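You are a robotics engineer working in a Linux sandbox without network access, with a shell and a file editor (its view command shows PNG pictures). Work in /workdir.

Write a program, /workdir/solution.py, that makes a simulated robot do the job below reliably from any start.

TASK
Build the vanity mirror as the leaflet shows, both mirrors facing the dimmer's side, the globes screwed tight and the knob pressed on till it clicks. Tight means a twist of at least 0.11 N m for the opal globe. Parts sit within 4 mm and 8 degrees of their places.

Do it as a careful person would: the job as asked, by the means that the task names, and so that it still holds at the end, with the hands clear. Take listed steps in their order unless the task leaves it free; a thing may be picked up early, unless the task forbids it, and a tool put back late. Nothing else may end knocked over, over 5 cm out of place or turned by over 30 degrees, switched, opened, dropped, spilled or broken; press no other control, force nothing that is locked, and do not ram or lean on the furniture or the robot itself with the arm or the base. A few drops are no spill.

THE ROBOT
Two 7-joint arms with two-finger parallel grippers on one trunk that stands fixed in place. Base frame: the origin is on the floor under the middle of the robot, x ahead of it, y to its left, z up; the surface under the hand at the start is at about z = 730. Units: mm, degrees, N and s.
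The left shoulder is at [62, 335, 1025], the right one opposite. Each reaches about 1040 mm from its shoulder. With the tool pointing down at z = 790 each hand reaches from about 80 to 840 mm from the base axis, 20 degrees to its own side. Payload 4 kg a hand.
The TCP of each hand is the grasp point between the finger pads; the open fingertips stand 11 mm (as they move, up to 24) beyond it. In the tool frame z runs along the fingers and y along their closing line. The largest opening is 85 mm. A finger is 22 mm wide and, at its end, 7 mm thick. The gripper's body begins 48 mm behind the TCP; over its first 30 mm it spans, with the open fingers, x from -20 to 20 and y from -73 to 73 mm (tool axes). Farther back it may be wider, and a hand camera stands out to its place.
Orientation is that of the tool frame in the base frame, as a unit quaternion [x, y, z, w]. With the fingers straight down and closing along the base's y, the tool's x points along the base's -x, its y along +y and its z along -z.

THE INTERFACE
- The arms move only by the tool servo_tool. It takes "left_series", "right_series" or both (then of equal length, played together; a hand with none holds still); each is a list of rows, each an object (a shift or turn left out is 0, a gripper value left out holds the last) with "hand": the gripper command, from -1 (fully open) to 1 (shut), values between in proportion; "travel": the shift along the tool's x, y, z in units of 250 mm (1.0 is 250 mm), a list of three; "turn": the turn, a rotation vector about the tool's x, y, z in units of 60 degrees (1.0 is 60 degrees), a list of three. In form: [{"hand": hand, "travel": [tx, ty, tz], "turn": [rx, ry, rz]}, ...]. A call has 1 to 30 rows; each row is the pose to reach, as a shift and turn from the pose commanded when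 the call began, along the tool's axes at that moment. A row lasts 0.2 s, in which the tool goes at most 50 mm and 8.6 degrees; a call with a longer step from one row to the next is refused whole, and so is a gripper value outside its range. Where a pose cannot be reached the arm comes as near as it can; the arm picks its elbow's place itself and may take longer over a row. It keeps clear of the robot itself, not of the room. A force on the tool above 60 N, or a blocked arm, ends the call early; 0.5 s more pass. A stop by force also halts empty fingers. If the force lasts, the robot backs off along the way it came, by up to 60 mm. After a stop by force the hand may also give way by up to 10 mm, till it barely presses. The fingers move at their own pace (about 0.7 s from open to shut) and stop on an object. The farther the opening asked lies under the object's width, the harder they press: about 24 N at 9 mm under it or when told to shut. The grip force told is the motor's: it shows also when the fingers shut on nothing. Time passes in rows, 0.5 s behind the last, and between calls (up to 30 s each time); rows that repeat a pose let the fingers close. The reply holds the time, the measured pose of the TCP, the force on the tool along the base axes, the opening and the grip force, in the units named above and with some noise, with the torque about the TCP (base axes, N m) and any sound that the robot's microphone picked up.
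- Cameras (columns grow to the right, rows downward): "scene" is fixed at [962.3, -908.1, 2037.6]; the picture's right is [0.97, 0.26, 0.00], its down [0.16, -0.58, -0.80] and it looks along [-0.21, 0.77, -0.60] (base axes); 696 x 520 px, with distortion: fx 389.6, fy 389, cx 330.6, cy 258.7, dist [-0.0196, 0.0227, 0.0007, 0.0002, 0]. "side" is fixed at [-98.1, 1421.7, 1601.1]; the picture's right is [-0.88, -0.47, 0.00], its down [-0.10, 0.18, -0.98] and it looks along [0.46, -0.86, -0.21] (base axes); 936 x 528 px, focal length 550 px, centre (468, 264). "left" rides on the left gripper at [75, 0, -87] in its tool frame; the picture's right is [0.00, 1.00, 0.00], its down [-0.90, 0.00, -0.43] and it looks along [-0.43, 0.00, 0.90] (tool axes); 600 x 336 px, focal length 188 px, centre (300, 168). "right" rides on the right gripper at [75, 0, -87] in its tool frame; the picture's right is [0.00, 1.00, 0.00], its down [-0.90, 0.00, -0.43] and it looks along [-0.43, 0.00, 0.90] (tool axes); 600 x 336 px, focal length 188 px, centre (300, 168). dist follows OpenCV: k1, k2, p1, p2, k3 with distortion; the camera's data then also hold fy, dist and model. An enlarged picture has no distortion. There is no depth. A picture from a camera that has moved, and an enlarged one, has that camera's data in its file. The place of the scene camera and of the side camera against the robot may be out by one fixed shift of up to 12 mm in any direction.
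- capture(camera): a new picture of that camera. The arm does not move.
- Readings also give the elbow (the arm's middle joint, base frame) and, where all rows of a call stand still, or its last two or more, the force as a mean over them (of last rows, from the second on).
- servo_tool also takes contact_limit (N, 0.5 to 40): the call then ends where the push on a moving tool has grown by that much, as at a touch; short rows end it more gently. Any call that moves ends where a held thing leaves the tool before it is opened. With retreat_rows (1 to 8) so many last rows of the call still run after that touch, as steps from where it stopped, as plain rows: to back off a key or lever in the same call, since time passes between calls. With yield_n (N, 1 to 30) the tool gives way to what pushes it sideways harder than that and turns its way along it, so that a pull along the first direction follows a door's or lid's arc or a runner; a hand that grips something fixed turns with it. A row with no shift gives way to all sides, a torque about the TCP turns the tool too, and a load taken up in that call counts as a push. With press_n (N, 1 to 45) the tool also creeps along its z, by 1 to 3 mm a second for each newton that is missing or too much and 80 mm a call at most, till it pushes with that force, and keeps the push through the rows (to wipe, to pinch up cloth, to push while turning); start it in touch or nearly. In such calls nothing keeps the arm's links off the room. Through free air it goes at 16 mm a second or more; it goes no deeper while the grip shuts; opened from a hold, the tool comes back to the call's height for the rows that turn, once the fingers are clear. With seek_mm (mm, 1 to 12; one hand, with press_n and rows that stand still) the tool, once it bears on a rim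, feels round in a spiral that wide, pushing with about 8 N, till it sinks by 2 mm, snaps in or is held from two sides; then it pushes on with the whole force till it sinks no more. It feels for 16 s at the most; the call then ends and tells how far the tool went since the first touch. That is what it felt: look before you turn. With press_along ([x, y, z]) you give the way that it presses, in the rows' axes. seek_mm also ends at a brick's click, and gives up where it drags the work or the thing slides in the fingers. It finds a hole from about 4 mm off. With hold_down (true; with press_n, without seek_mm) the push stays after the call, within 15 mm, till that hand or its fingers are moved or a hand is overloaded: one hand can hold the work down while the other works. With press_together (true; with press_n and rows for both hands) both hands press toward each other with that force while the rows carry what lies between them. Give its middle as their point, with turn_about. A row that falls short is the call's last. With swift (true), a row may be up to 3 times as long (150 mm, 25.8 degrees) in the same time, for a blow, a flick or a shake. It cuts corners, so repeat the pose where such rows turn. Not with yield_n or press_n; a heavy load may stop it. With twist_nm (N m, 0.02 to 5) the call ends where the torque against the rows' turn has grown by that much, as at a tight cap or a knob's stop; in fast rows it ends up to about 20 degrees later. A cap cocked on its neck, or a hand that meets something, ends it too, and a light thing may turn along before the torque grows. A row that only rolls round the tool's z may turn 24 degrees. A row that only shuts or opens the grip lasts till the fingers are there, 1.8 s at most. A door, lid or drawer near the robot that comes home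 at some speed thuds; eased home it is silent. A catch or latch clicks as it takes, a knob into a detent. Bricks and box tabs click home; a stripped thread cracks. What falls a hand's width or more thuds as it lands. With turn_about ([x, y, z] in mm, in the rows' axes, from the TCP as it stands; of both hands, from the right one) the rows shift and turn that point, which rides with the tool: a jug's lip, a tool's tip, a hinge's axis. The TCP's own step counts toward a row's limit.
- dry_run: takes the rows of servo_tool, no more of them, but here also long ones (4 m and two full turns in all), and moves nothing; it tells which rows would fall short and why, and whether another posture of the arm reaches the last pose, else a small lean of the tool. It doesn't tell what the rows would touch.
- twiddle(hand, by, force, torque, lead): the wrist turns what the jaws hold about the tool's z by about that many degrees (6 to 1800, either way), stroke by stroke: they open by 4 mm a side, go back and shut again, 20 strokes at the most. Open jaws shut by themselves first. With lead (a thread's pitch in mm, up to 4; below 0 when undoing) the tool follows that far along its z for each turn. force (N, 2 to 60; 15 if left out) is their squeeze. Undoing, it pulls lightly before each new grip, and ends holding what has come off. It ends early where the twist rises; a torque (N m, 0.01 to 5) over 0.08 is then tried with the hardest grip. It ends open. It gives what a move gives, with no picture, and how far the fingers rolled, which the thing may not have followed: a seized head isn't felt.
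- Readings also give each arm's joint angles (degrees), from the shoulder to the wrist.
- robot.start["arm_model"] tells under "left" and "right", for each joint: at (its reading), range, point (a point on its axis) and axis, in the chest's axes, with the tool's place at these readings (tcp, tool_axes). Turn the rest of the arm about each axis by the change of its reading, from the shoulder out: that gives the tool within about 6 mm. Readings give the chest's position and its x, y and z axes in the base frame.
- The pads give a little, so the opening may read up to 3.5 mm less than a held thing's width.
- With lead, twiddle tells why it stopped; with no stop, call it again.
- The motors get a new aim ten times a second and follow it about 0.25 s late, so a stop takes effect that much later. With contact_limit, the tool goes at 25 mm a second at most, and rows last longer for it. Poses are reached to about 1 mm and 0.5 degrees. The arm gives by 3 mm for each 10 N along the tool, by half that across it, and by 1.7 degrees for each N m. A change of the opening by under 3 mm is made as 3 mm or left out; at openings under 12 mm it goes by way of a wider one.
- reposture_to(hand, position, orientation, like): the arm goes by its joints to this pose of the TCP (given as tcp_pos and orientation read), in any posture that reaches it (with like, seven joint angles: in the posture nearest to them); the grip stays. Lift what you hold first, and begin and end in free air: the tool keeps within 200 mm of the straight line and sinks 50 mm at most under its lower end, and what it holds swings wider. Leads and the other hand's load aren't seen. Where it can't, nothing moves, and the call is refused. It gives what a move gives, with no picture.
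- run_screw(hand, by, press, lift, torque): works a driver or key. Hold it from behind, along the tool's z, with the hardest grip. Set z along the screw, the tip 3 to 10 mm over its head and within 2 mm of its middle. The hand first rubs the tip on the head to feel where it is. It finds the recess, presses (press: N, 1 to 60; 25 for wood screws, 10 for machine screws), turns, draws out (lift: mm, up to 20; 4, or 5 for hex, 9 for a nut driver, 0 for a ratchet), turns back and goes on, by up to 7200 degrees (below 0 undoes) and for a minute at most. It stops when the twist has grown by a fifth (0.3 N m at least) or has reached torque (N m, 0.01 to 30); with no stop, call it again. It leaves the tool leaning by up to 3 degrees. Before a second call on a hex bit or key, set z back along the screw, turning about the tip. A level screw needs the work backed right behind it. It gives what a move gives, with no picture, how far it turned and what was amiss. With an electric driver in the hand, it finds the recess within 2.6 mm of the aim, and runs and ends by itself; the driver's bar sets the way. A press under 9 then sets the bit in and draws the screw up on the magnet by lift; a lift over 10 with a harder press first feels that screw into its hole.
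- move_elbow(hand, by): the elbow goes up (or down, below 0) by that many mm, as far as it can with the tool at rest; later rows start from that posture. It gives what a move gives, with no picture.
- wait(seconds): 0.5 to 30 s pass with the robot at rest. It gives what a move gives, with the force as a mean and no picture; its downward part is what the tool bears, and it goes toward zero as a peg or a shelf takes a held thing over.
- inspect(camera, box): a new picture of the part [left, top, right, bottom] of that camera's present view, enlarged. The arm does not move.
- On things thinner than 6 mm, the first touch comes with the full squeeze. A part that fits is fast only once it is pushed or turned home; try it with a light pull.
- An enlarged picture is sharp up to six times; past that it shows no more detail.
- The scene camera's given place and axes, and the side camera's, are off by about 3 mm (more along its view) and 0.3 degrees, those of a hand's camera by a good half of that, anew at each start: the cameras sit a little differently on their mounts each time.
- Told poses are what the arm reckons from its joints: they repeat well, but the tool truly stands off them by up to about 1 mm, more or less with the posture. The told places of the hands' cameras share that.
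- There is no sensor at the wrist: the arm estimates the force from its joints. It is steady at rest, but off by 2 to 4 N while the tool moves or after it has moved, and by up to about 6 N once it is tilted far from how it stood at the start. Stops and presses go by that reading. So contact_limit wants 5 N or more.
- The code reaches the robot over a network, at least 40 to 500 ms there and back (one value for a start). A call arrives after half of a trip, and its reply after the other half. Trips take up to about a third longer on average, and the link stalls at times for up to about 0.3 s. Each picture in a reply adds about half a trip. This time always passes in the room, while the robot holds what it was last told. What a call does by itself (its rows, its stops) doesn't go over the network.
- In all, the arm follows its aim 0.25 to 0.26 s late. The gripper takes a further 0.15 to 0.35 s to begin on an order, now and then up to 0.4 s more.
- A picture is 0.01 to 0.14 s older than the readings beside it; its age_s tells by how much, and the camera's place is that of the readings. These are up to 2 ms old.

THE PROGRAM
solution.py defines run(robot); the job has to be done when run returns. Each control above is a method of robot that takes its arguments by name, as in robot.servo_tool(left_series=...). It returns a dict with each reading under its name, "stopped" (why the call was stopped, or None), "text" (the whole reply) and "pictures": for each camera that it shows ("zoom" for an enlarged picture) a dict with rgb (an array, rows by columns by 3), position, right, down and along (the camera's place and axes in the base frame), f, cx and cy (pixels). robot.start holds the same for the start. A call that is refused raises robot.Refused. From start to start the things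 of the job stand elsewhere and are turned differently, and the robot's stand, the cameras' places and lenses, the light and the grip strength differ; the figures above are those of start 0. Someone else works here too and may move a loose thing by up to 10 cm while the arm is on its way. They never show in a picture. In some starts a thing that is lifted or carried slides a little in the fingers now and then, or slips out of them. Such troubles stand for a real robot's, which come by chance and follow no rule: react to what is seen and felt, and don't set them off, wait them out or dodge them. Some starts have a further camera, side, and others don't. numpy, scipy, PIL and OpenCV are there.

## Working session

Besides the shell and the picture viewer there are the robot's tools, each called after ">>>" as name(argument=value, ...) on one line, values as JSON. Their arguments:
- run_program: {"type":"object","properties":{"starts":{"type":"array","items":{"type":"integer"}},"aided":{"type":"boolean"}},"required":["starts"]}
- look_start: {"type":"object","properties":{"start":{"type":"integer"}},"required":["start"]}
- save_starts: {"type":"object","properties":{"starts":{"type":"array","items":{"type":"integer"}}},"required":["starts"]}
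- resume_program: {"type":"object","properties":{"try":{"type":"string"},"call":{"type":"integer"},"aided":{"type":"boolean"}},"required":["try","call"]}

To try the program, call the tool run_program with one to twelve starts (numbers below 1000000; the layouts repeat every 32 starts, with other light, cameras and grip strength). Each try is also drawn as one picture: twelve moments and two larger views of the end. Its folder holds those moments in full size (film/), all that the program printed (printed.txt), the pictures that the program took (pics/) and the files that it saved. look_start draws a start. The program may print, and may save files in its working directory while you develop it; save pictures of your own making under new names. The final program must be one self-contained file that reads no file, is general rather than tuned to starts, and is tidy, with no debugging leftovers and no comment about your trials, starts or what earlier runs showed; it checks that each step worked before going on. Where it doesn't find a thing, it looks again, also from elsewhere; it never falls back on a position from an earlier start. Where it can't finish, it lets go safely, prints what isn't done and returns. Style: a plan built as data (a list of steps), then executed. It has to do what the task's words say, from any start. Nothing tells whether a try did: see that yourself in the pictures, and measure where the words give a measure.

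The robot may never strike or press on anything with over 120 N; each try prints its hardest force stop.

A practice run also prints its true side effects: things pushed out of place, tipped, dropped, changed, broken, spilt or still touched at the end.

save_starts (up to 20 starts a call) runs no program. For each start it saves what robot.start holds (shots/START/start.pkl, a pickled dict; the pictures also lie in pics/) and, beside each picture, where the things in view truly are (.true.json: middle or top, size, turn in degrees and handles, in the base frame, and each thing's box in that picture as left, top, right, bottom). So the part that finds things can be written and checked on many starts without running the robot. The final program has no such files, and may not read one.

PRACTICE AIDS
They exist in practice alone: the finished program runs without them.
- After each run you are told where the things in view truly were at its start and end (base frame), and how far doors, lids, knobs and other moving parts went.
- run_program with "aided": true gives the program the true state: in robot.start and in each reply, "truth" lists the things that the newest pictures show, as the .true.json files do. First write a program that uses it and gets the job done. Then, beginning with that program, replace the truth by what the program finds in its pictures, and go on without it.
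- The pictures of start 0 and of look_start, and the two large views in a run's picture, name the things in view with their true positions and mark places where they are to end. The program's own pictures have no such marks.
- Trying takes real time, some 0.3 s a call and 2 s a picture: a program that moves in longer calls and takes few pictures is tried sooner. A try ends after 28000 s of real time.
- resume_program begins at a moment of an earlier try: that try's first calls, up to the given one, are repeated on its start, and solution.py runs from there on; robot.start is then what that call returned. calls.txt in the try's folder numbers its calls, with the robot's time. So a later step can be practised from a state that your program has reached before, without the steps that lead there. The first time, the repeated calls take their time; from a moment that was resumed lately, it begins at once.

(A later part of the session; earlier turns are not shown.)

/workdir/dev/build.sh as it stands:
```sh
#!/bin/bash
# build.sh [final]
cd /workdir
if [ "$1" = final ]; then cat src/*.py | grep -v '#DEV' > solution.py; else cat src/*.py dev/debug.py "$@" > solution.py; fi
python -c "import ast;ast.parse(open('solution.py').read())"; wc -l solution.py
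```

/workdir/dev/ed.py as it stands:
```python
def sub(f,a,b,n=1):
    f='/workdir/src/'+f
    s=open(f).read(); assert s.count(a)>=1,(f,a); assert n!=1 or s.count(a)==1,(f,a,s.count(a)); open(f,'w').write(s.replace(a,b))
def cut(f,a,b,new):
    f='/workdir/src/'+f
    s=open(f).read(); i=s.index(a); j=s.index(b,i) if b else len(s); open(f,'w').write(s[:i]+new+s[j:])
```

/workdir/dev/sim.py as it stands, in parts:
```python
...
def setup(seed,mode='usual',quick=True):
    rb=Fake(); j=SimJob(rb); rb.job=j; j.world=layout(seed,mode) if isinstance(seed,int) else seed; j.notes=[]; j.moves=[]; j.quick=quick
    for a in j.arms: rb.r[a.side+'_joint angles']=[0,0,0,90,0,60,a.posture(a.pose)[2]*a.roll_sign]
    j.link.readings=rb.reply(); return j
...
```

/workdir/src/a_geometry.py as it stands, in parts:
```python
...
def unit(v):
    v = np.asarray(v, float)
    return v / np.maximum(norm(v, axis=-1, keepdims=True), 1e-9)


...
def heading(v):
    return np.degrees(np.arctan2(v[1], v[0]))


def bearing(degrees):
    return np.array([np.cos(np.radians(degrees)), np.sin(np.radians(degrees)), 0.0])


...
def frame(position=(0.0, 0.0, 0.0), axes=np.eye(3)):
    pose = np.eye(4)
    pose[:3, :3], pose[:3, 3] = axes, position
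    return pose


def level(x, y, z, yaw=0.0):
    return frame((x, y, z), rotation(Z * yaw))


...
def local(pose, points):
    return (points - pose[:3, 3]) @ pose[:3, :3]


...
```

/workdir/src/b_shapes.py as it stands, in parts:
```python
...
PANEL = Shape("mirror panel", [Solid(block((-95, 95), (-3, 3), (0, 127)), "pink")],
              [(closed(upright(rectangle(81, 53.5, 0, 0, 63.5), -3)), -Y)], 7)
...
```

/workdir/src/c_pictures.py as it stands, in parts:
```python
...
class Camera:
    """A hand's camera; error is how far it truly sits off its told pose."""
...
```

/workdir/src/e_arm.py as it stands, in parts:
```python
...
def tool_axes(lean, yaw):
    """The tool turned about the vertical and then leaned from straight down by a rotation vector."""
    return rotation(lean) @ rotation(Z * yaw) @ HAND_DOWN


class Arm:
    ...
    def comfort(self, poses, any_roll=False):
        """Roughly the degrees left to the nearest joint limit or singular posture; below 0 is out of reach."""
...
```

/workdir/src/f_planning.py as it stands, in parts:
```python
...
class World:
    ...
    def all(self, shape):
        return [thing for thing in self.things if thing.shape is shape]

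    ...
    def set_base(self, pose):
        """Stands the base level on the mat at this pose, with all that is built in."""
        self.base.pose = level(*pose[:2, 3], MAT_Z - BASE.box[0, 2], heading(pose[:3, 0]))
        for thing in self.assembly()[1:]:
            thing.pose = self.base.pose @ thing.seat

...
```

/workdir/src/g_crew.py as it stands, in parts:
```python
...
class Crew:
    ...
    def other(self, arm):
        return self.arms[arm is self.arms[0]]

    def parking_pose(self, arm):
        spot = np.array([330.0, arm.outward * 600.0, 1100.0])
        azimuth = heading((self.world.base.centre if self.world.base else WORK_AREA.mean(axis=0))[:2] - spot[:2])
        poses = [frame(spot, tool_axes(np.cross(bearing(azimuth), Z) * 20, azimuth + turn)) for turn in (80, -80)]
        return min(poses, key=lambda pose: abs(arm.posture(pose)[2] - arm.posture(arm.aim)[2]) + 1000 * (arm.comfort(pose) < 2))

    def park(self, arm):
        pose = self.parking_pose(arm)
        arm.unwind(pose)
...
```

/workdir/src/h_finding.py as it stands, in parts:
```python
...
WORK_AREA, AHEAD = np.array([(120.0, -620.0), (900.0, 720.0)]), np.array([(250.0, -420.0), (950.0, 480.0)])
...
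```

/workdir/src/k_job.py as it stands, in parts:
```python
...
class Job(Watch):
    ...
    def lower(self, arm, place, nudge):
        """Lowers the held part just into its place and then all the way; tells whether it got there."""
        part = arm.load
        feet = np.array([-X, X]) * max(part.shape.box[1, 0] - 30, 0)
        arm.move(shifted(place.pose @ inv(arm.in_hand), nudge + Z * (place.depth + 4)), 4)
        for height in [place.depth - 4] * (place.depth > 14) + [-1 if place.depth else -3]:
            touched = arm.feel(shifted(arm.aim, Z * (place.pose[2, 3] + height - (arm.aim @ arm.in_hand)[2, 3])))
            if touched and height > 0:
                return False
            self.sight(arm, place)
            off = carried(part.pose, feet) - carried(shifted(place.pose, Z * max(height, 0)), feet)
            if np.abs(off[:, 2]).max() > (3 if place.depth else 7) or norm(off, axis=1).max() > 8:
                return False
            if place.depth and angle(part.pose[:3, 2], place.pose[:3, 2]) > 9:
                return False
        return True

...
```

```bash
cd /workdir; export PYTHONPATH=$PYTHONPATH:/workdir/dev; cat > /tmp/e.py <<'E'
from ed import *
cut('g_crew.py','    def parking_pose(self, arm):','        poses = [frame(spot','''    def parking_pose(self, arm):
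        """Where a hand waits and watches the base; it keeps out of the plane of a panel that is to go in there."""
        base, load = self.world.base, self.other(arm).load
        spot = np.array([330.0, arm.outward * 600.0, 1100.0])
        if load and load.shape is PANEL and abs(unit(local(base.pose, spot)[:2])[1]) < 0.22:
            spot = np.array([640.0, arm.outward * 520.0, 1100.0])
        azimuth = heading((base.centre if base else WORK_AREA.mean(axis=0))[:2] - spot[:2])
''')
sub('k_job.py','''            if np.abs(off[:, 2]).max() > (3 if place.depth else 7) or norm(off, axis=1).max() > 8:''',
'''            allowed = max(3, 0.05 * place.depth) if place.depth else 7
            if np.abs(off[:, 2]).max() > allowed or norm(off, axis=1).max() > 8:''')
E
python /tmp/e.py; sed -n 1,32p src/g_crew.py; (python dev/sim.py 0 3 usual full > /tmp/o0 & python dev/sim.py 3 6 usual full > /tmp/o1; wait); cat /tmp/o0 /tmp/o1 | cut -c1-200; cat > /tmp/m.py <<'E'
from sim import *
j=setup(0,quick=False); w=j.world; P=w.all(PANEL)[0]
for bx in (340,450,560,640):
  for by in (-30,230):
    for side in (0,1):
        arm=j.arms[side]; j.other(arm).load=P; arm.load=None
        s=np.array([330,arm.outward*600]); w.set_base(level(bx,by,0,heading(s-(bx,by))+5))
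        p=j.parking_pose(arm); print(arm.side,bx,by,np.round(p[:3,3]),round(float(arm.comfort(p))),round(np.degrees(np.arcsin(abs(unit(local(w.base.pose,(p@Camera.ON_TOOL)[:3,3])[:2])[1])))),end=' | ')
    print()
E
python /tmp/m.py
```

```text
# ---------------------------------------------------------------- getting about and looking

class Crew:
    """The two arms; one works while the other waits at its own side and watches."""

    def __init__(self, robot):
        self.link, self.world = Link(robot), World()
        self.arms = [Arm(self.link, side) for side in ("left", "right")]

    def other(self, arm):
        return self.arms[arm is self.arms[0]]

    def parking_pose(self, arm):
        """Where a hand waits and watches the base; it keeps out of the plane of a panel that is to go in there."""
        base, load = self.world.base, self.other(arm).load
        spot = np.array([330.0, arm.outward * 600.0, 1100.0])
        if load and load.shape is PANEL and abs(unit(local(base.pose, spot)[:2])[1]) < 0.22:
            spot = np.array([640.0, arm.outward * 520.0, 1100.0])
        azimuth = heading((base.centre if base else WORK_AREA.mean(axis=0))[:2] - spot[:2])
        poses = [frame(spot, tool_axes(np.cross(bearing(azimuth), Z) * 20, azimuth + turn)) for turn in (80, -80)]
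        return min(poses, key=lambda pose: abs(arm.posture(pose)[2] - arm.posture(arm.aim)[2]) + 1000 * (arm.comfort(pose) < 2))

    def park(self, arm):
        pose = self.parking_pose(arm)
        arm.unwind(pose)
        if np.any(np.array(apart(arm.aim, pose)) > (20, 8)):
            arm.travel(route(self.world, arm, pose))

    def go(self, arm, pose):
        self.park(self.other(arm))
0 ok | post0 post0 mirr0 ligh0 glob35 glob50 glob70 glob70 magn29 knob17 | ['LIMIT roll -174 span 508 bend 76', 'LIMIT roll -172 span 498 bend 76'] 23s 1453
1 ok | post0 post0 mirr0 ligh0 glob35 glob42 glob54 glob35 magn>rest42 magn25 knob17 | [] 30s 1714
2 ok | post0 post0 mirr0 ligh0 glob50 glob35 glob35 glob54 magn35 knob17 | [] 22s 1638
3 ok | post0 post0 mirr0 ligh15 glob35 glob35 glob35 glob50 magn>rest0 magn25 knob17 | [] 24s 1703
4 ok | post0 post0 mirr0 ligh0 glob50 glob70 glob54 glob72 magn25 knob17 | [] 21s 1517
5 ok | post0 post0 mirr0 ligh0 glob35 glob35 glob70 glob35 magn>rest0 magn25 knob17 | [] 34s 1580
left 340 -30 [ 640.  520. 1100.] -26 41 | right 340 -30 [ 640. -520. 1100.] -28 34 | 
left 340 230 [ 640.  520. 1100.] -33 62 | right 340 230 [ 640. -520. 1100.] -23 22 | 
left 450 -30 [ 640.  520. 1100.] -21 42 | right 450 -30 [ 640. -520. 1100.] -23 35 | 
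left 450 230 [ 640.  520. 1100.] -29 67 | right 450 230 [ 640. -520. 1100.] -20 23 | 
left 560 -30 [ 640.  520. 1100.] -19 40 | right 560 -30 [ 640. -520. 1100.] -19 34 | 
left 560 230 [ 640.  520. 1100.] -20 64 | right 560 230 [ 640. -520. 1100.] -18 22 | 
left 640 -30 [ 640.  520. 1100.] -17 38 | right 640 -30 [ 640. -520. 1100.] -17 31 | 
left 640 230 [ 640.  520. 1100.] -17 58 | right 640 230 [ 640. -520. 1100.] -17 21 | 
```

```bash
cd /workdir; export PYTHONPATH=$PYTHONPATH:/workdir/dev; grep -n "def comfort" -A16 src/e_arm.py; cat > /tmp/m.py <<'E'
from sim import *
j=setup(0,quick=False); w=j.world
arm=j.arms[1]
for sx,sy,z,lean in ((330,600,1100,20),(640,520,1100,0),(640,520,1050,5),(600,560,1000,10),(560,560,1000,15),(120,560,1100,20),(140,480,1100,20),(100,600,1100,20)):
  out=[]
  for bx in (340,450,640):
    for by in (-30,230):
        s=np.array([330,-600]); B=level(bx,by,766,heading(s-(bx,by))); spot=np.array([sx,-sy,z]); az=heading(B[:2,3]-spot[:2])
        P=[frame(spot,tool_axes(np.cross(bearing(az),Z)*lean,az+t)) for t in (80,-80)]
        p=max(P,key=arm.comfort); c=local(p@Camera.ON_TOOL,B[:3,3]+Z*250)
        out.append((*[round(float(arm.comfort(q))) for q in P],round(np.degrees(np.arcsin(abs(unit(local(B,(p@Camera.ON_TOOL)[:3,3])[:2])[1])))),round(188*c[0]/c[2])))
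  print((sx,sy,z,lean),out)
E
python /tmp/m.py
```

```text
87:    def comfort(self, poses, any_roll=False):
88-        """Roughly the degrees left to the nearest joint limit or singular posture; below 0 is out of reach."""
89-        span, bend, roll, elbow, wrist = self.posture(poses)
90-        twist = angle(np.cross(wrist - elbow, self.shoulder - elbow), np.cross(wrist - elbow, poses[..., :3, 2]))
91-        margins = [(self.upper + self.fore - 6 - span) / 2, (span - 290) / 2, 110 - bend, bend - 22, 120 - twist,
92-                   (wrist[..., 0] - 90) / 2,
93-                   *((norm(wrist[..., :2] - self.shoulder[:2] * (1, side), axis=-1) - 190) / 2 for side in (1, -1)),
94-                   (self.outward * wrist[..., 1] + 380) / 8, (self.outward * poses[..., 1, 3] + 360) / 8]
95-        return np.min(margins if any_roll else margins + [165 - np.abs(roll)], axis=0)
96-
97-    def reach_gap(self, poses):
98-        """The level shift toward the shoulder that brings each pose within reach."""
99-        offset = self.posture(poses)[4] - self.shoulder
100-        limit = np.sqrt(np.maximum((self.upper + self.fore - 20) ** 2 - offset[..., 2:] ** 2, 0.0))
101-        return -unit(offset * (1, 1, 0)) * np.maximum(norm(offset[..., :2], axis=-1, keepdims=True) - limit, 0.0)
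102-
103-    def state(self, pose, near_roll=0.0):
(330, 600, 1100, 20) [(9, 9, 7, -237), (9, 9, 5, -281), (12, 12, 7, -240), (11, 11, 5, -282), (17, 17, 6, -253), (14, 14, 5, -289)]
(640, 520, 1100, 0) [(1, 1, 40, -463), (1, 1, 28, -605), (1, 1, 41, -431), (1, 1, 28, -586), (1, 1, 37, -406), (1, 1, 26, -572)]
(640, 520, 1050, 5) [(4, 4, 40, -460), (6, 6, 28, -560), (6, 6, 41, -435), (7, 7, 28, -547), (10, 10, 37, -415), (10, 10, 26, -538)]
(600, 560, 1000, 10) [(12, 12, 34, -465), (14, 14, 24, -528), (15, 15, 35, -451), (16, 16, 24, -522), (20, 19, 32, -444), (20, 20, 23, -519)]
(560, 560, 1000, 15) [(12, 12, 30, -379), (14, 14, 21, -424), (16, 16, 31, -371), (17, 17, 21, -420), (23, 20, 27, -370), (22, 22, 20, -420)]
(120, 560, 1100, 20) [(-5, -5, 15, -238), (1, 1, 10, -280), (-13, -13, 14, -248), (-5, -5, 10, -285), (-22, -22, 11, -269), (-14, -14, 9, -296)]
(140, 480, 1100, 20) [(4, 4, 15, -219), (11, 11, 10, -268), (-5, -5, 16, -232), (4, 4, 10, -273), (-14, -14, 14, -257), (-5, -5, 10, -286)]
(100, 600, 1100, 20) [(-16, -16, 15, -247), (-10, -10, 11, -286), (-23, -23, 14, -256), (-16, -16, 10, -290), (-31, -31, 10, -275), (-24, -24, 8, -301)]
```

```bash
cd /workdir; export PYTHONPATH=$PYTHONPATH:/workdir/dev; cat > /tmp/e.py <<'E'
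from ed import *
cut('g_crew.py','    def parking_pose(self, arm):','        poses = [frame(spot','''    def parking_pose(self, arm):
        spot = np.array([330.0, arm.outward * 600.0, 1100.0])
        azimuth = heading((self.world.base.centre if self.world.base else WORK_AREA.mean(axis=0))[:2] - spot[:2])
''')
E
python /tmp/e.py; cat src/*.py | grep -v '#DEV' | diff - dev/final_034.py | grep -c '^[<>]'; grep -n "best#.*mirror panel" runs/036_start146/debug.txt | sed -n '8,30p' | cut -c1-150
```

```text
40
34:86     best#46+2 v17+3 mirror panel s1020 e0.21 m0.50 q0.14 434.3,418.3,741.1 y167.4 t0.5 mv 2.7/4.2 T -89.3,113.5,0.6 y-90 t0
225:282     best#573+3 v68+2 mirror panel s1321 e0.96 m0.90 q0.86 523.9,305.2,740.9 y-90.1 t0.0 mv 0.8/0.2 T 0.9,0.2,0.4 y-90 t0
226:282     best#576+2 v68+2 mirror panel s1321 e0.96 m0.90 q0.86 523.9,305.2,740.9 y-90.1 t0.0 mv 0.0/0.0 T 0.9,0.2,0.4 y-90 t0
227:282     best#578+4 v68+2 mirror panel s1321 e0.96 m0.90 q0.86 523.9,305.2,741.0 y-90.1 t0.0 mv 0.4/0.1 T 0.8,0.2,0.5 y-90 t0
234:308     best#584+1 v72+3 mirror panel s775 e0.95 m0.50 q0.88 478.4,43.0,926.9 y-99.0 t0.7 mv 2.9/0.8 T 0.0,0.4,3.4 y-99 t0
235:308     best#585+17 v72+3 mirror panel s802 e0.95 m0.50 q0.89 478.3,42.1,924.9 y-99.0 t0.4 mv 4.3/0.5 T -0.0,-0.2,1.4 y-99 t0
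236:308     best#602+7 v72+3 mirror panel s815 e0.96 m0.50 q0.89 478.4,42.9,924.5 y-99.0 t0.5 mv 0.9/0.1 T 0.1,0.5,1.0 y-99 t0
240:313     best#610+1 v75+3 mirror panel s792 e0.92 m0.50 q0.85 477.1,39.5,904.2 y-99.1 t1.1 mv 2.0/0.1 T -0.6,-0.3,2.7 y-99 t1
241:313     best#611+17 v75+3 mirror panel s797 e0.93 m0.50 q0.85 477.3,40.2,902.0 y-99.1 t0.6 mv 4.2/0.5 T -0.5,-0.1,0.5 y-99 t1
242:313     best#628+7 v75+3 mirror panel s798 e0.93 m0.50 q0.85 477.3,40.7,901.7 y-99.1 t0.6 mv 0.6/0.0 T -0.5,0.4,0.2 y-99 t1
247:319     best#636+1 v78+3 mirror panel s833 e0.92 m0.50 q0.85 478.3,41.4,892.3 y-99.0 t0.4 mv 2.0/0.2 T 0.0,-1.2,3.8 y-99 t0
248:319     best#637+17 v78+3 mirror panel s841 e0.94 m0.50 q0.88 479.1,45.1,885.2 y-99.0 t1.1 mv 9.5/1.2 T 0.5,1.0,-3.4 y-99 t0
249:319     best#654+7 v78+3 mirror panel s841 e0.95 m0.50 q0.88 478.7,43.7,887.1 y-99.0 t0.5 mv 2.4/0.6 T 0.3,0.3,-1.4 y-99 t0
254:333     best#662+1 v81+3 mirror panel s444 e0.93 m0.50 q0.86 478.4,39.8,771.1 y-99.0 t1.0 mv 1.7/0.6 T 0.2,-1.1,5.6 y-99 t0
255:333     best#663+17 v81+3 mirror panel s568 e0.92 m0.50 q0.87 478.9,42.4,760.0 y-99.0 t0.3 mv 11.5/0.5 T 0.5,0.3,-5.5 y-99 t0
256:333     best#680+7 v81+3 mirror panel s557 e0.93 m0.50 q0.87 479.0,43.2,760.4 y-99.0 t0.6 mv 0.9/0.4 T 0.6,0.7,-5.1 y-99 t0
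260:342     best#688+1 v84+3 mirror panel s781 e0.93 m0.50 q0.87 478.2,37.9,906.6 y-99.0 t1.7 mv 3.6/1.5 T 0.1,-2.3,4.1 y-99 t0
261:342     best#689+17 v84+3 mirror panel s768 e0.95 m0.50 q0.89 478.3,39.4,908.1 y-99.0 t0.5 mv 2.1/0.3 T 0.0,-2.1,5.6 y-99 t0
262:342     best#706+7 v84+3 mirror panel s857 e0.93 m0.50 q0.86 478.5,40.4,906.0 y-99.0 t0.4 mv 2.4/0.2 T 0.1,-1.3,3.5 y-99 t0
266:346     best#714+1 v87+3 mirror panel s863 e0.89 m0.50 q0.82 477.9,41.6,903.4 y-99.0 t0.2 mv 4.0/1.7 T 0.1,-2.3,4.9 y-99 t2
267:346     best#715+17 v87+3 mirror panel s885 e0.93 m0.50 q0.86 479.1,49.0,895.1 y-99.0 t3.0 mv 10.0/1.4 T 0.7,1.7,-3.5 y-99 t2
268:346     best#732+7 v87+3 mirror panel s886 e0.94 m0.50 q0.87 479.1,49.4,896.2 y-99.0 t3.3 mv 1.2/0.3 T 0.6,1.8,-2.4 y-99 t2
273:351     best#740+1 v90+3 mirror panel s784 e0.94 m0.50 q0.87 479.0,43.6,894.0 y-99.0 t1.1 mv 2.1/0.4 T -0.4,-1.6,4.5 y-99 t3
```

```bash
cd /workdir; export PYTHONPATH=$PYTHONPATH:/workdir/dev; cat > /tmp/m.py <<'E'
from sim import *
j=setup(0,quick=False); w=j.world
arm=j.arms[1]; res=[]
for sx,sy,z,lean in itertools.product((330,480,520,560,600),(480,540,600),(950,1000,1050,1100),(15,20,25,30,35)):
  out=[]
  for bx in (340,450,640):
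    for by in (-30,230):
        s=np.array([330,-600]); B=level(bx,by,766,heading(s-(bx,by))); spot=np.array([sx,-sy,z]); az=heading(B[:2,3]-spot[:2])
        P=[frame(spot,tool_axes(np.cross(bearing(az),Z)*lean,az+t)) for t in (80,-80)]
        p=max(P,key=arm.comfort); c=local(p@Camera.ON_TOOL,B[:3,3]+Z*200)
        out.append((min(arm.comfort(q) for q in P),np.degrees(np.arcsin(abs(unit(local(B,(p@Camera.ON_TOOL)[:3,3])[:2])[1]))),abs(188*c[0]/c[2])))
  o=np.array(out); res.append((sx,sy,z,lean,round(o[:,0].min()),round(o[:,1].min()),round(o[:,2].mean())))
print([r for r in res if r[:4]==(330,600,1100,20)]); print(sorted([r for r in res if r[4]>=3 and r[0]>330],key=lambda r:r[6])[:14])
E
python /tmp/m.py
```

```text
[(330, 600, 1100, 20, 9, 5, 235)]
[(480, 480, 1000, 35, 9, 13, 179), (520, 480, 1000, 35, 3, 16, 179), (480, 480, 1050, 30, 6, 13, 180), (480, 540, 1000, 35, 4, 14, 184), (480, 480, 950, 35, 16, 13, 205), (520, 480, 950, 35, 10, 16, 205), (480, 480, 1000, 30, 14, 13, 206), (520, 480, 1000, 30, 8, 16, 206), (480, 480, 1050, 25, 10, 13, 207), (520, 480, 1050, 25, 5, 16, 207), (480, 480, 1100, 20, 6, 13, 210), (480, 540, 950, 35, 11, 14, 210), (520, 540, 950, 35, 5, 17, 210), (480, 540, 1000, 30, 9, 14, 213)]
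```

```bash
cd /workdir; dev/build.sh; cat > dev/chk.sh <<'E'
#!/bin/bash
# chk.sh RUN : per-start summary from the debug logs
cd /workdir; for d in runs/$1_*; do echo "$(basename $d) torque $(grep -c 'twiddle.*torque asked' $d/debug.txt) strokes $(grep -c 'twist_nm' $d/debug.txt) snap $(grep -c -i 'heard: .*\(snap\|click\)' $d/debug.txt) lower $(grep -c ' lower (call' $d/debug.txt) search $(grep -c ' search (call' $d/debug.txt) SHORT $(grep -c SHORT $d/debug.txt) FLIP $(grep -c FLIP $d/debug.txt) leaf $(grep 'fit#.*leaflet' $d/debug.txt | tail -1 | grep -o ' q[0-9.]*') sounds $(grep -o 'heard: [a-z ,]*pos' $d/debug.txt | sed 's/heard: //; s/ pos//' | tr '\n' ';')"; done
E
chmod +x dev/chk.sh; rm -rf runs/02[0-7]_*/pics runs/02[0-7]_*/film
```

```text
2206 solution.py
```

>>> run_program(starts=[128,129,130,131,132,133,134,135], aided=true)

```text
start 128: the program ran to its end; ended at 1296 s after 558 calls; force stops 0; side effects: none; picture: runs/037_start128/film.png
truly, at the start (base frame, mm): vanity mirror base middle [510.0, 30.0, 756.0], turned 5.0 degrees; grooved post middle [411.0, 336.0, 822.0], turned -91.0 degrees; grooved post middle [410.0, 266.0, 822.0], turned 179.0 degrees; mirror panel middle [566.0, 349.0, 804.0], turned -91.0 degrees; light bar middle [684.0, -278.0, 751.0], turned 54.0 degrees; round magnifier middle [338.0, -305.0, 777.0], turned 100.0 degrees; opal globe middle [444.0, -284.0, 750.0], turned -165.0 degrees; opal globe middle [346.0, -89.0, 750.0], turned -143.0 degrees; opal globe middle [332.0, -172.0, 750.0], turned 169.0 degrees; opal globe middle [412.0, -360.0, 750.0], turned -67.0 degrees; dimmer knob middle [441.0, -105.0, 745.0], turned 76.0 degrees; oak globe rest middle [513.0, -220.0, 745.0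], turned -91.0 degrees; oak magnifier rest middle [403.0, -248.0, 747.0], turned -91.0 degrees; purple work mat middle [492.0, 70.0, 733.0], turned -91.0 degrees; oak post rest middle [410.0, 301.0, 748.0], turned -91.0 degrees; vanity mirror leaflet middle [790.0, 69.0, 863.0], turned -89.0 degrees
truly, at the end (base frame, mm): vanity mirror base middle [511.0, 30.0, 756.0], turned 5.0 degrees; grooved post middle [609.0, 62.0, 825.0], turned -174.0 degrees; grooved post middle [410.0, 43.0, 825.0], turned 5.0 degrees; mirror panel middle [510.0, 52.0, 829.0], turned 6.0 degrees; light bar middle [510.0, 52.0, 910.0], turned 6.0 degrees; round magnifier middle [459.0, -4.0, 791.0], turned 5.0 degrees; opal globe middle [614.0, 63.0, 941.0], turned 33.0 degrees; opal globe middle [475.0, 49.0, 941.0], turned 53.0 degrees; opal globe middle [405.0, 42.0, 941.0], turned 88.0 degrees; opal globe middle [545.0, 56.0, 941.0], turned -91.0 degrees; dimmer knob middle [569.0, 5.0, 775.0], turned -54.0 degrees
The vanity mirror is built.
real 857 cpu 164 views 232 rss 435

start 129: the program ran to its end; ended at 1581 s after 604 calls; force stops 0; side effects: none; picture: runs/037_start129/film.png
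truly, at the start (base frame, mm): vanity mirror base middle [582.0, 162.0, 756.0], turned -69.0 degrees; grooved post middle [457.0, 408.0, 822.0], turned -89.0 degrees; grooved post middle [458.0, 338.0, 822.0], turned -179.0 degrees; mirror panel middle [612.0, 425.0, 804.0], turned -89.0 degrees; light bar middle [670.0, -144.0, 752.0], turned -89.0 degrees; round magnifier middle [520.0, -303.0, 777.0], turned 7.0 degrees; opal globe middle [410.0, -57.0, 750.0], turned -115.0 degrees; opal globe middle [475.0, -61.0, 750.0], turned 36.0 degrees; opal globe middle [576.0, -251.0, 769.0], turned -60.0 degrees; opal globe middle [764.0, -127.0, 744.0], turned 147.0 degrees; dimmer knob middle [421.0, 8.0, 745.0], turned 14.0 degrees; oak magnifier rest middle [466.0, -177.0, 747.0], turned -89.0 degrees; oak globe rest middle [575.0, -146.0, 745.0], turned -89.0 degrees; purple work mat middle [546.0, 144.0, 733.0], turned -89.0 degrees; oak post rest middle [458.0, 373.0, 748.0], turned -89.0 degrees
truly, at the end (base frame, mm): vanity mirror base middle [582.0, 162.0, 756.0], turned -69.0 degrees; grooved post middle [637.0, 76.0, 825.0], turned 111.0 degrees; grooved post middle [567.0, 263.0, 825.0], turned -69.0 degrees; mirror panel middle [602.0, 170.0, 829.0], turned -69.0 degrees; light bar middle [602.0, 170.0, 910.0], turned -70.0 degrees; round magnifier middle [535.0, 203.0, 791.0], turned -69.0 degrees; opal globe middle [590.0, 203.0, 941.0], turned 177.0 degrees; opal globe middle [614.0, 138.0, 941.0], turned -175.0 degrees; opal globe middle [565.0, 269.0, 941.0], turned -99.0 degrees; opal globe middle [639.0, 72.0, 941.0], turned 53.0 degrees; dimmer knob middle [573.0, 100.0, 775.0], turned 129.0 degrees; oak post rest middle [458.0, 373.0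, 748.0], turned -89.0 degrees
set the knob on its shaft: the knob is no longer where it was
The vanity mirror is built.
real 929 cpu 189 views 249 rss 435

start 130: the program ran to its end; ended at 1411 s after 552 calls; force stops 0; side effects: none; picture: runs/037_start130/film.png
truly, at the start (base frame, mm): vanity mirror base middle [442.0, 84.0, 756.0], turned -14.0 degrees; grooved post middle [342.0, 344.0, 822.0], turned -89.0 degrees; grooved post middle [343.0, 274.0, 822.0], turned -179.0 degrees; mirror panel middle [497.0, 361.0, 804.0], turned -89.0 degrees; light bar middle [438.0, -385.0, 750.0], turned 6.0 degrees; round magnifier middle [395.0, -211.0, 777.0], turned -55.0 degrees; opal globe middle [367.0, -48.0, 750.0], turned -61.0 degrees; opal globe middle [486.0, -56.0, 750.0], turned -140.0 degrees; opal globe middle [526.0, -167.0, 750.0], turned 34.0 degrees; opal globe middle [627.0, -301.0, 744.0], turned 43.0 degrees; dimmer knob middle [589.0, -215.0, 745.0], turned -33.0 degrees; oak magnifier rest middle [348.0, -241.0, 747.0], turned -89.0 degrees; oak globe rest middle [458.0, -209.0, 745.0], turned -89.0 degrees; purple work mat middle [430.0, 80.0, 733.0], turned -89.0 degrees; oak post rest middle [342.0, 309.0, 748.0], turned -89.0 degrees; oak mirror rest middle [497.0, 361.0, 747.0], turned -89.0 degrees
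truly, at the end (base frame, mm): vanity mirror base middle [442.0, 84.0, 756.0], turned -14.0 degrees; grooved post middle [349.0, 129.0, 825.0], turned -14.0 degrees; grooved post middle [544.0, 82.0, 825.0], turned 166.0 degrees; mirror panel middle [447.0, 106.0, 829.0], turned -13.0 degrees; light bar middle [447.0, 106.0, 910.0], turned 167.0 degrees; round magnifier middle [382.0, 68.0, 791.0], turned -15.0 degrees; opal globe middle [344.0, 130.0, 941.0], turned -152.0 degrees; opal globe middle [549.0, 81.0, 941.0], turned 133.0 degrees; opal globe middle [413.0, 114.0, 941.0], turned -97.0 degrees; opal globe middle [481.0, 98.0, 941.0], turned -49.0 degrees; dimmer knob middle [488.0, 42.0, 775.0], turned 59.0 degrees
The vanity mirror is built.
real 847 cpu 155 views 232 rss 435

start 131: the program ran to its end; ended at 1647 s after 649 calls; force stops 0; side effects: none; picture: runs/037_start131/film.png
truly, at the start (base frame, mm): vanity mirror base middle [575.0, 36.0, 756.0], turned 164.0 degrees; grooved post middle [514.0, 328.0, 822.0], turned -90.0 degrees; grooved post middle [514.0, 258.0, 822.0], turned 180.0 degrees; mirror panel middle [669.0, 343.0, 804.0], turned -90.0 degrees; light bar middle [697.0, -353.0, 752.0], turned -80.0 degrees; round magnifier middle [497.0, -139.0, 777.0], turned 33.0 degrees; opal globe middle [441.0, -284.0, 750.0], turned 136.0 degrees; opal globe middle [571.0, -185.0, 750.0], turned -132.0 degrees; opal globe middle [749.0, -145.0, 750.0], turned -53.0 degrees; opal globe middle [683.0, -105.0, 750.0], turned 138.0 degrees; dimmer knob middle [421.0, -126.0, 743.0], turned -114.0 degrees; oak magnifier rest middle [514.0, -257.0, 747.0], turned -90.0 degrees; oak post rest middle [514.0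, 293.0, 748.0], turned -90.0 degrees; purple work mat middle [599.0, 63.0, 733.0], turned -90.0 degrees; oak globe rest middle [624.0, -227.0, 745.0], turned -90.0 degrees; oak mirror rest middle [669.0, 343.0, 747.0], turned -90.0 degrees
truly, at the end (base frame, mm): vanity mirror base middle [575.0, 36.0, 756.0], turned 164.0 degrees; grooved post middle [473.0, 43.0, 825.0], turned -16.0 degrees; grooved post middle [665.0, -12.0, 825.0], turned 164.0 degrees; mirror panel middle [569.0, 15.0, 829.0], turned 164.0 degrees; light bar middle [570.0, 15.0, 910.0], turned -16.0 degrees; round magnifier middle [636.0, 50.0, 791.0], turned 164.0 degrees; opal globe middle [603.0, 6.0, 941.0], turned -115.0 degrees; opal globe middle [469.0, 44.0, 941.0], turned -104.0 degrees; opal globe middle [671.0, -13.0, 941.0], turned -79.0 degrees; opal globe middle [536.0, 25.0, 941.0], turned -80.0 degrees; dimmer knob middle [530.0, 80.0, 775.0], turned -42.0 degrees
The vanity mirror is built.
real 924 cpu 172 views 232 rss 435

start 132: the program ran to its end; ended at 1292 s after 571 calls; force stops 0; side effects: none; picture: runs/037_start132/film.png
truly, at the start (base frame, mm): vanity mirror base middle [343.0, -32.0, 756.0], turned -120.0 degrees; grooved post middle [313.0, 234.0, 822.0], turned -92.0 degrees; grooved post middle [310.0, 164.0, 822.0], turned 178.0 degrees; mirror panel middle [468.0, 243.0, 804.0], turned -92.0 degrees; light bar middle [519.0, -218.0, 752.0], turned 87.0 degrees; round magnifier middle [291.0, -466.0, 777.0], turned -166.0 degrees; opal globe middle [277.0, -279.0, 750.0], turned 161.0 degrees; opal globe middle [344.0, -223.0, 750.0], turned -113.0 degrees; opal globe middle [483.0, -420.0, 750.0], turned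 -177.0 degrees; opal globe middle [608.0, -283.0, 744.0], turned -45.0 degrees; dimmer knob middle [224.0, -199.0, 745.0], turned 60.0 degrees; purple work mat middle [388.0, -34.0, 733.0], turned -92.0 degrees; oak globe rest middle [403.0, -325.0, 745.0], turned -92.0 degrees; oak post rest middle [311.0, 199.0, 748.0], turned -92.0 degrees; oak mirror rest middle [468.0, 243.0, 747.0], turned -92.0 degrees; oak magnifier rest middle [292.0, -351.0, 747.0], turned -92.0 degrees
truly, at the end (base frame, mm): vanity mirror base middle [343.0, -32.0, 756.0], turned -120.0 degrees; grooved post middle [311.0, -130.0, 825.0], turned 59.0 degrees; grooved post middle [413.0, 43.0, 825.0], turned -121.0 degrees; mirror panel middle [362.0, -43.0, 829.0], turned -120.0 degrees; light bar middle [362.0, -43.0, 910.0], turned -120.0 degrees; round magnifier middle [345.0, 30.0, 791.0], turned -121.0 degrees; opal globe middle [344.0, -73.0, 941.0], turned -65.0 degrees; opal globe middle [309.0, -133.0, 941.0], turned -67.0 degrees; opal globe middle [380.0, -13.0, 941.0], turned -49.0 degrees; opal globe middle [415.0, 48.0, 941.0], turned -117.0 degrees; dimmer knob middle [289.0, -65.0, 775.0], turned -61.0 degrees; oak magnifier rest middle [292.0, -351.0, 747.0], turned -92.0 degrees
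The vanity mirror is built.
real 865 cpu 173 views 232 rss 435

start 133: the program ran to its end; ended at 1785 s after 856 calls; force stops 0; side effects: none; picture: runs/037_start133/film.png
truly, at the start (base frame, mm): vanity mirror base middle [621.0, 181.0, 756.0], turned -21.0 degrees; grooved post middle [510.0, 395.0, 822.0], turned -90.0 degrees; grooved post middle [510.0, 325.0, 822.0], turned 180.0 degrees; mirror panel middle [665.0, 410.0, 804.0], turned -90.0 degrees; light bar middle [757.0, -210.0, 752.0], turned -57.0 degrees; round magnifier middle [414.0, 0.0, 771.0], turned -22.0 degrees; opal globe middle [724.0, 20.0, 750.0], turned -110.0 degrees; opal globe middle [481.0, 39.0, 750.0], turned 80.0 degrees; opal globe middle [440.0, -47.0, 750.0], turned 102.0 degrees; opal globe middle [527.0, -122.0, 750.0], turned -87.0 degrees; dimmer knob middle [719.0, -47.0, 745.0], turned 36.0 degrees; oak post rest middle [510.0, 360.0, 748.0], turned -90.0 degrees; oak magnifier rest middle [510.0, -190.0, 747.0], turned -90.0 degrees; purple work mat middle [595.0, 130.0, 733.0], turned -90.0 degrees; oak globe rest middle [620.0, -160.0, 745.0], turned -90.0 degrees; oak mirror rest middle [665.0, 410.0, 747.0], turned -90.0 degrees
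truly, at the end (base frame, mm): vanity mirror base middle [621.0, 181.0, 756.0], turned -21.0 degrees; grooved post middle [723.0, 166.0, 825.0], turned 159.0 degrees; grooved post middle [535.0, 237.0, 825.0], turned -21.0 degrees; mirror panel middle [630.0, 201.0, 829.0], turned -21.0 degrees; light bar middle [628.0, 201.0, 910.0], turned -21.0 degrees; round magnifier middle [559.0, 173.0, 791.0], turned -21.0 degrees; opal globe middle [727.0, 164.0, 941.0], turned 137.0 degrees; opal globe middle [661.0, 189.0, 941.0], turned -89.0 degrees; opal globe middle [596.0, 214.0, 941.0], turned -108.0 degrees; opal globe middle [530.0, 238.0, 941.0], turned -156.0 degrees; dimmer knob middle [662.0, 134.0, 775.0], turned 30.0 degrees
set globe 4 in its socket: the globe did not go in
The vanity mirror is built.
real 1118 cpu 255 views 355 rss 435

start 134: the program ran to its end; ended at 1329 s after 549 calls; force stops 0; side effects: none; picture: runs/037_start134/film.png
truly, at the start (base frame, mm): vanity mirror base middle [625.0, 193.0, 756.0], turned 24.0 degrees; grooved post middle [498.0, 402.0, 822.0], turned -89.0 degrees; grooved post middle [499.0, 332.0, 822.0], turned -179.0 degrees; mirror panel middle [653.0, 419.0, 804.0], turned -89.0 degrees; light bar middle [718.0, -106.0, 752.0], turned 94.0 degrees; round magnifier middle [544.0, -156.0, 777.0], turned -53.0 degrees; opal globe middle [662.0, -50.0, 750.0], turned 31.0 degrees; opal globe middle [616.0, -116.0, 769.0], turned -89.0 degrees; opal globe middle [618.0, -311.0, 750.0], turned -140.0 degrees; opal globe middle [488.0, -273.0, 750.0], turned 13.0 degrees; dimmer knob middle [461.0, 14.0, 745.0], turned -172.0 degrees; oak magnifier rest middle [507.0, -183.0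, 747.0], turned -89.0 degrees; oak globe rest middle [616.0, -151.0, 745.0], turned -89.0 degrees; oak post rest middle [498.0, 367.0, 748.0], turned -89.0 degrees; purple work mat middle [587.0, 138.0, 733.0], turned -89.0 degrees; oak mirror rest middle [653.0, 419.0, 747.0], turned -89.0 degrees
truly, at the end (base frame, mm): vanity mirror base middle [625.0, 193.0, 756.0], turned 24.0 degrees; grooved post middle [708.0, 254.0, 825.0], turned -156.0 degrees; grooved post middle [525.0, 172.0, 825.0], turned 24.0 degrees; mirror panel middle [616.0, 213.0, 829.0], turned 24.0 degrees; light bar middle [616.0, 213.0, 910.0], turned 24.0 degrees; round magnifier middle [587.0, 143.0, 791.0], turned 24.0 degrees; opal globe middle [711.0, 256.0, 941.0], turned -123.0 degrees; opal globe middle [520.0, 169.0, 941.0], turned 116.0 degrees; opal globe middle [648.0, 227.0, 941.0], turned -142.0 degrees; opal globe middle [584.0, 198.0, 941.0], turned 173.0 degrees; dimmer knob middle [688.0, 188.0, 775.0], turned -118.0 degrees
The vanity mirror is built.
real 846 cpu 154 views 230 rss 435

start 135: the program ran to its end; ended at 1211 s after 554 calls; force stops 0; side effects: none; picture: runs/037_start135/film.png
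truly, at the start (base frame, mm): vanity mirror base middle [424.0, -24.0, 756.0], turned -17.0 degrees; grooved post middle [370.0, 283.0, 822.0], turned -90.0 degrees; grooved post middle [370.0, 213.0, 822.0], turned -180.0 degrees; mirror panel middle [525.0, 298.0, 804.0], turned -90.0 degrees; light bar middle [651.0, -330.0, 751.0], turned -180.0 degrees; round magnifier middle [411.0, -281.0, 777.0], turned -146.0 degrees; opal globe middle [401.0, -421.0, 750.0], turned -36.0 degrees; opal globe middle [662.0, -267.0, 744.0], turned -47.0 degrees; opal globe middle [306.0, -154.0, 750.0], turned 86.0 degrees; opal globe middle [246.0, -305.0, 744.0], turned 166.0 degrees; dimmer knob middle [276.0, -228.0, 742.0], turned 102.0 degrees; purple work mat middle [456.0, 18.0, 733.0], turned -90.0 degrees; oak post rest middle [370.0, 248.0, 748.0], turned -90.0 degrees; vanity mirror leaflet middle [740.0, 43.0, 863.0], turned -90.0 degrees; oak mirror rest middle [525.0, 298.0, 747.0], turned -90.0 degrees; oak magnifier rest middle [371.0, -302.0, 747.0], turned -90.0 degrees
truly, at the end (base frame, mm): vanity mirror base middle [424.0, -24.0, 756.0], turned -17.0 degrees; grooved post middle [526.0, -32.0, 825.0], turned 163.0 degrees; grooved post middle [335.0, 26.0, 825.0], turned -17.0 degrees; mirror panel middle [431.0, -3.0, 829.0], turned -17.0 degrees; light bar middle [431.0, -4.0, 910.0], turned -17.0 degrees; round magnifier middle [363.0, -37.0, 791.0], turned -17.0 degrees; opal globe middle [464.0, -14.0, 941.0], turned -98.0 degrees; opal globe middle [330.0, 27.0, 941.0], turned -102.0 degrees; opal globe middle [397.0, 7.0, 941.0], turned 99.0 degrees; opal globe middle [531.0, -34.0, 941.0], turned 74.0 degrees; dimmer knob middle [468.0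, -69.0, 775.0], turned -2.0 degrees
The vanity mirror is built.
real 795 cpu 148 views 232 rss 435
```

```bash
cd /workdir; dev/chk.sh 037; awk '/build_in.*globe/{n++} n==4' runs/037_start133/debug.txt | grep -v "best#\|base s\| sight\|close_views" | cut -c1-150 | sed 's/servo_tool.*pos/stop pos/; s/fit#//' | head -64
```

```text
037_start128 torque 4 strokes 0 snap 1 lower 10 search 0 SHORT 1 FLIP 0 leaf  q0.87 sounds snap;
037_start129 torque 4 strokes 0 snap 1 lower 11 search 1 SHORT 1 FLIP 0 leaf  q0.96 sounds snap;
037_start130 torque 4 strokes 0 snap 1 lower 10 search 0 SHORT 1 FLIP 0 leaf  q0.89 sounds snap;
037_start131 torque 3 strokes 5 snap 1 lower 10 search 0 SHORT 1 FLIP 0 leaf  q0.88 sounds snap;
037_start132 torque 4 strokes 0 snap 1 lower 10 search 0 SHORT 1 FLIP 0 leaf  q0.92 sounds snap;
037_start133 torque 3 strokes 8 snap 1 lower 23 search 0 SHORT 1 FLIP 0 leaf  q0.90 sounds snap;
037_start134 torque 4 strokes 0 snap 1 lower 10 search 0 SHORT 1 FLIP 0 leaf  q0.95 sounds snap;
037_start135 torque 4 strokes 0 snap 1 lower 10 search 0 SHORT 1 FLIP 0 leaf  q0.94 sounds snap;
960 build_in (call 389) globe  
960 locate_base (call 389)
960 examine (call 391) globe
974   plan globe [724.  20. 751.] cost 31.8 cpu 0.3 left direct lean 6 tilt 72
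974 pick_up (call 397) globe 
980     1320 v169+1 globe s162 e0.96 m0.86 q0.95 727.2,26.4,753.6 y67.5 t70.5 mv 0.4/0.0 T -1.7,-0.6,1.0 y-89 t71
984     1321 v170+1 globe s161 e0.96 m0.89 q0.90 727.0,26.5,753.6 y67.7 t70.5 mv 0.2/0.2 T -1.8,-0.5,0.9 y-89 t71
988 put_down (call 405) left 
992     1380 v171+3 globe s304 e0.74 m0.63 q0.48 728.5,167.5,995.9 y-125.6 t2.1 mv 2.6/2.4 T 1.3,1.3,-1.1 y-99 t3
1000     1410 v174+3 globe s326 e0.85 m0.79 q0.57 730.3,168.7,968.8 y-122.1 t8.0 mv 0.5/0.9 T 3.7,4.7,0.9 y-98 t2
1000 lower (call 414) left  
1007   call 416 stop pos [7
1007     1469 v177+3 globe s326 e0.81 m0.74 q0.53 727.3,166.9,960.1 y-124.5 t0.7 mv 0.4/1.0 T 5.3,5.8,0.1 y-100 t7
1013     1499 v180+3 globe s326 e0.81 m0.76 q0.55 727.0,166.6,971.9 y-125.7 t0.5 mv 0.4/1.0 T 5.0,5.6,-0.1 y-100 t7
1018     1529 v183+3 globe s319 e0.83 m0.78 q0.56 727.2,166.1,967.5 y-123.3 t0.5 mv 0.6/1.2 T 4.2,5.1,-0.5 y-99 t7
1018 lower (call 428) left  
1024   call 430 stop pos [7
1024     1588 v186+3 globe s328 e0.80 m0.71 q0.54 728.4,166.1,960.2 y-125.2 t0.7 mv 0.2/1.0 T 4.5,5.2,0.2 y-101 t6
1030     1647 v189+3 globe s326 e0.80 m0.77 q0.54 728.0,165.8,971.4 y-125.8 t0.8 mv 0.3/0.9 T 5.0,4.9,0.4 y-101 t6
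1036     1677 v192+3 globe s321 e0.83 m0.78 q0.57 727.8,165.5,968.0 y-124.9 t0.6 mv 0.4/0.7 T 4.7,5.4,-0.1 y-101 t7
1036 lower (call 442) left  
1042   call 444 stop pos [7
1042     1707 v195+3 globe s319 e0.82 m0.75 q0.56 729.2,165.4,960.3 y-124.8 t0.5 mv 0.2/0.7 T 5.2,5.3,0.3 y-101 t6
1046     1737 v198+3 globe s324 e0.83 m0.77 q0.56 729.0,164.7,971.6 y-125.2 t0.5 mv 0.3/1.2 T 5.0,4.8,-0.4 y-101 t6
1052     1767 v201+3 globe s326 e0.83 m0.76 q0.56 727.0,166.1,967.7 y-124.7 t0.6 mv 0.4/1.3 T 4.0,5.1,-0.3 y-101 t7
1052 lower (call 456) left  
1058   call 458 stop pos [7
1058     1826 v204+3 globe s320 e0.81 m0.72 q0.54 726.4,167.6,960.3 y-125.4 t0.3 mv 0.3/0.6 T 4.3,5.7,0.3 y-101 t7
1064     1856 v207+3 globe s320 e0.83 m0.77 q0.56 726.0,167.2,971.4 y-125.0 t0.7 mv 0.4/1.4 T 5.0,5.3,0.4 y-101 t7
1069     1915 v210+3 globe s326 e0.80 m0.76 q0.54 727.5,166.3,968.1 y-125.2 t0.6 mv 0.5/1.1 T 4.5,5.2,0.1 y-101 t7
1069 lower (call 470) left  
1076   call 472 stop pos [7
1076     1974 v213+3 globe s320 e0.80 m0.73 q0.54 726.7,164.1,960.3 y-125.3 t0.2 mv 0.2/0.8 T 4.7,5.1,0.3 y-101 t7
1082     2033 v216+3 globe s326 e0.79 m0.73 q0.54 726.8,163.8,971.7 y-125.1 t0.7 mv 0.3/1.1 T 4.7,4.8,-0.3 y-101 t7
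1088     2063 v219+3 globe s325 e0.81 m0.77 q0.55 727.5,166.0,967.6 y-125.4 t0.3 mv 0.5/1.3 T 4.5,5.0,-0.4 y-101 t7
1088 lower (call 484) left  
1094   call 486 stop pos [7
1094     2122 v222+3 globe s328 e0.80 m0.73 q0.54 728.9,167.8,960.0 y-124.2 t0.6 mv 0.3/1.2 T 4.9,5.8,-0.1 y-100 t7
1100     2181 v225+3 globe s325 e0.78 m0.73 q0.53 728.7,167.4,971.4 y-123.9 t0.5 mv 0.6/1.6 T 4.7,5.4,0.4 y-100 t7
1106     2240 v228+3 globe s319 e0.81 m0.76 q0.55 726.9,165.8,967.9 y-125.5 t0.3 mv 0.4/1.6 T 4.9,4.8,-0.1 y-101 t7
1106 lower (call 498) left  
1114   call 500 stop pos [7
1114     2270 v231+3 globe s321 e0.81 m0.73 q0.54 727.4,162.5,960.5 y-124.9 t0.7 mv 0.3/0.9 T 4.4,5.4,0.5 y-101 t7
1118     2329 v234+3 globe s326 e0.80 m0.74 q0.54 727.3,162.2,971.3 y-125.1 t0.3 mv 0.5/1.5 T 4.3,5.2,0.3 y-101 t7
1124     2388 v237+3 globe s320 e0.81 m0.75 q0.54 727.3,166.4,967.9 y-125.5 t0.3 mv 0.7/0.9 T 4.3,5.4,-0.1 y-101 t7
1124 lower (call 512) left  
1132   call 514 stop pos [7
1132     2447 v240+3 globe s320 e0.80 m0.74 q0.55 730.6,164.2,960.4 y-124.6 t0.4 mv 0.2/0.8 T 4.6,5.2,0.4 y-100 t6
1138     2506 v243+3 globe s324 e0.81 m0.75 q0.55 730.5,164.1,971.5 y-124.6 t0.8 mv 0.4/1.6 T 4.5,5.2,0.5 y-100 t7
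1144     2565 v246+3 globe s321 e0.82 m0.74 q0.55 727.8,166.2,967.8 y-124.4 t1.2 mv 0.4/1.2 T 4.8,5.1,-0.2 y-100 t7
1144 lower (call 526) left  
1152   call 528 stop pos [7
1152     2624 v249+3 globe s322 e0.80 m0.71 q0.54 731.2,167.3,960.1 y-125.4 t0.9 mv 0.3/1.1 T 5.3,5.4,0.0 y-101 t6
1158     2654 v252+3 globe s326 e0.81 m0.76 q0.55 731.9,167.3,971.6 y-125.1 t0.9 mv 0.4/1.6 T 4.9,5.5,0.6 y-101 t6
1163     2684 v255+3 globe s319 e0.82 m0.76 q0.55 727.5,165.9,967.8 y-124.2 t0.4 mv 0.5/1.6 T 4.4,5.9,-0.2 y-100 t7
1163 lower (call 540) left  
1169   call 542 stop pos [7
1169     2714 v258+3 globe s320 e0.82 m0.74 q0.55 727.8,170.1,960.4 y-125.3 t0.0 mv 0.3/0.9 T 4.8,5.1,0.3 y-101 t7
1174     2744 v261+3 globe s324 e0.82 m0.76 q0.56 727.5,169.6,971.5 y-125.3 t0.9 mv 0.4/2.0 T 4.5,5.7,0.5 y-101 t7
1179     2803 v264+3 globe s320 e0.79 m0.74 q0.54 727.4,165.5,968.2 y-124.9 t1.0 mv 0.8/1.1 T 4.4,5.3,0.1 y-100 t7
1179 lower (call 554) left  
1186   call 556 stop pos [7
1186     2862 v267+3 globe s323 e0.82 m0.74 q0.55 724.6,168.6,960.5 y-124.9 t0.6 mv 0.3/1.1 T 4.6,5.6,0.5 y-100 t6
1192     2892 v270+3 globe s320 e0.83 m0.78 q0.56 723.8,168.3,971.3 y-124.8 t1.2 mv 0.6/1.9 T 4.8,5.5,0.3 y-100 t7
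```

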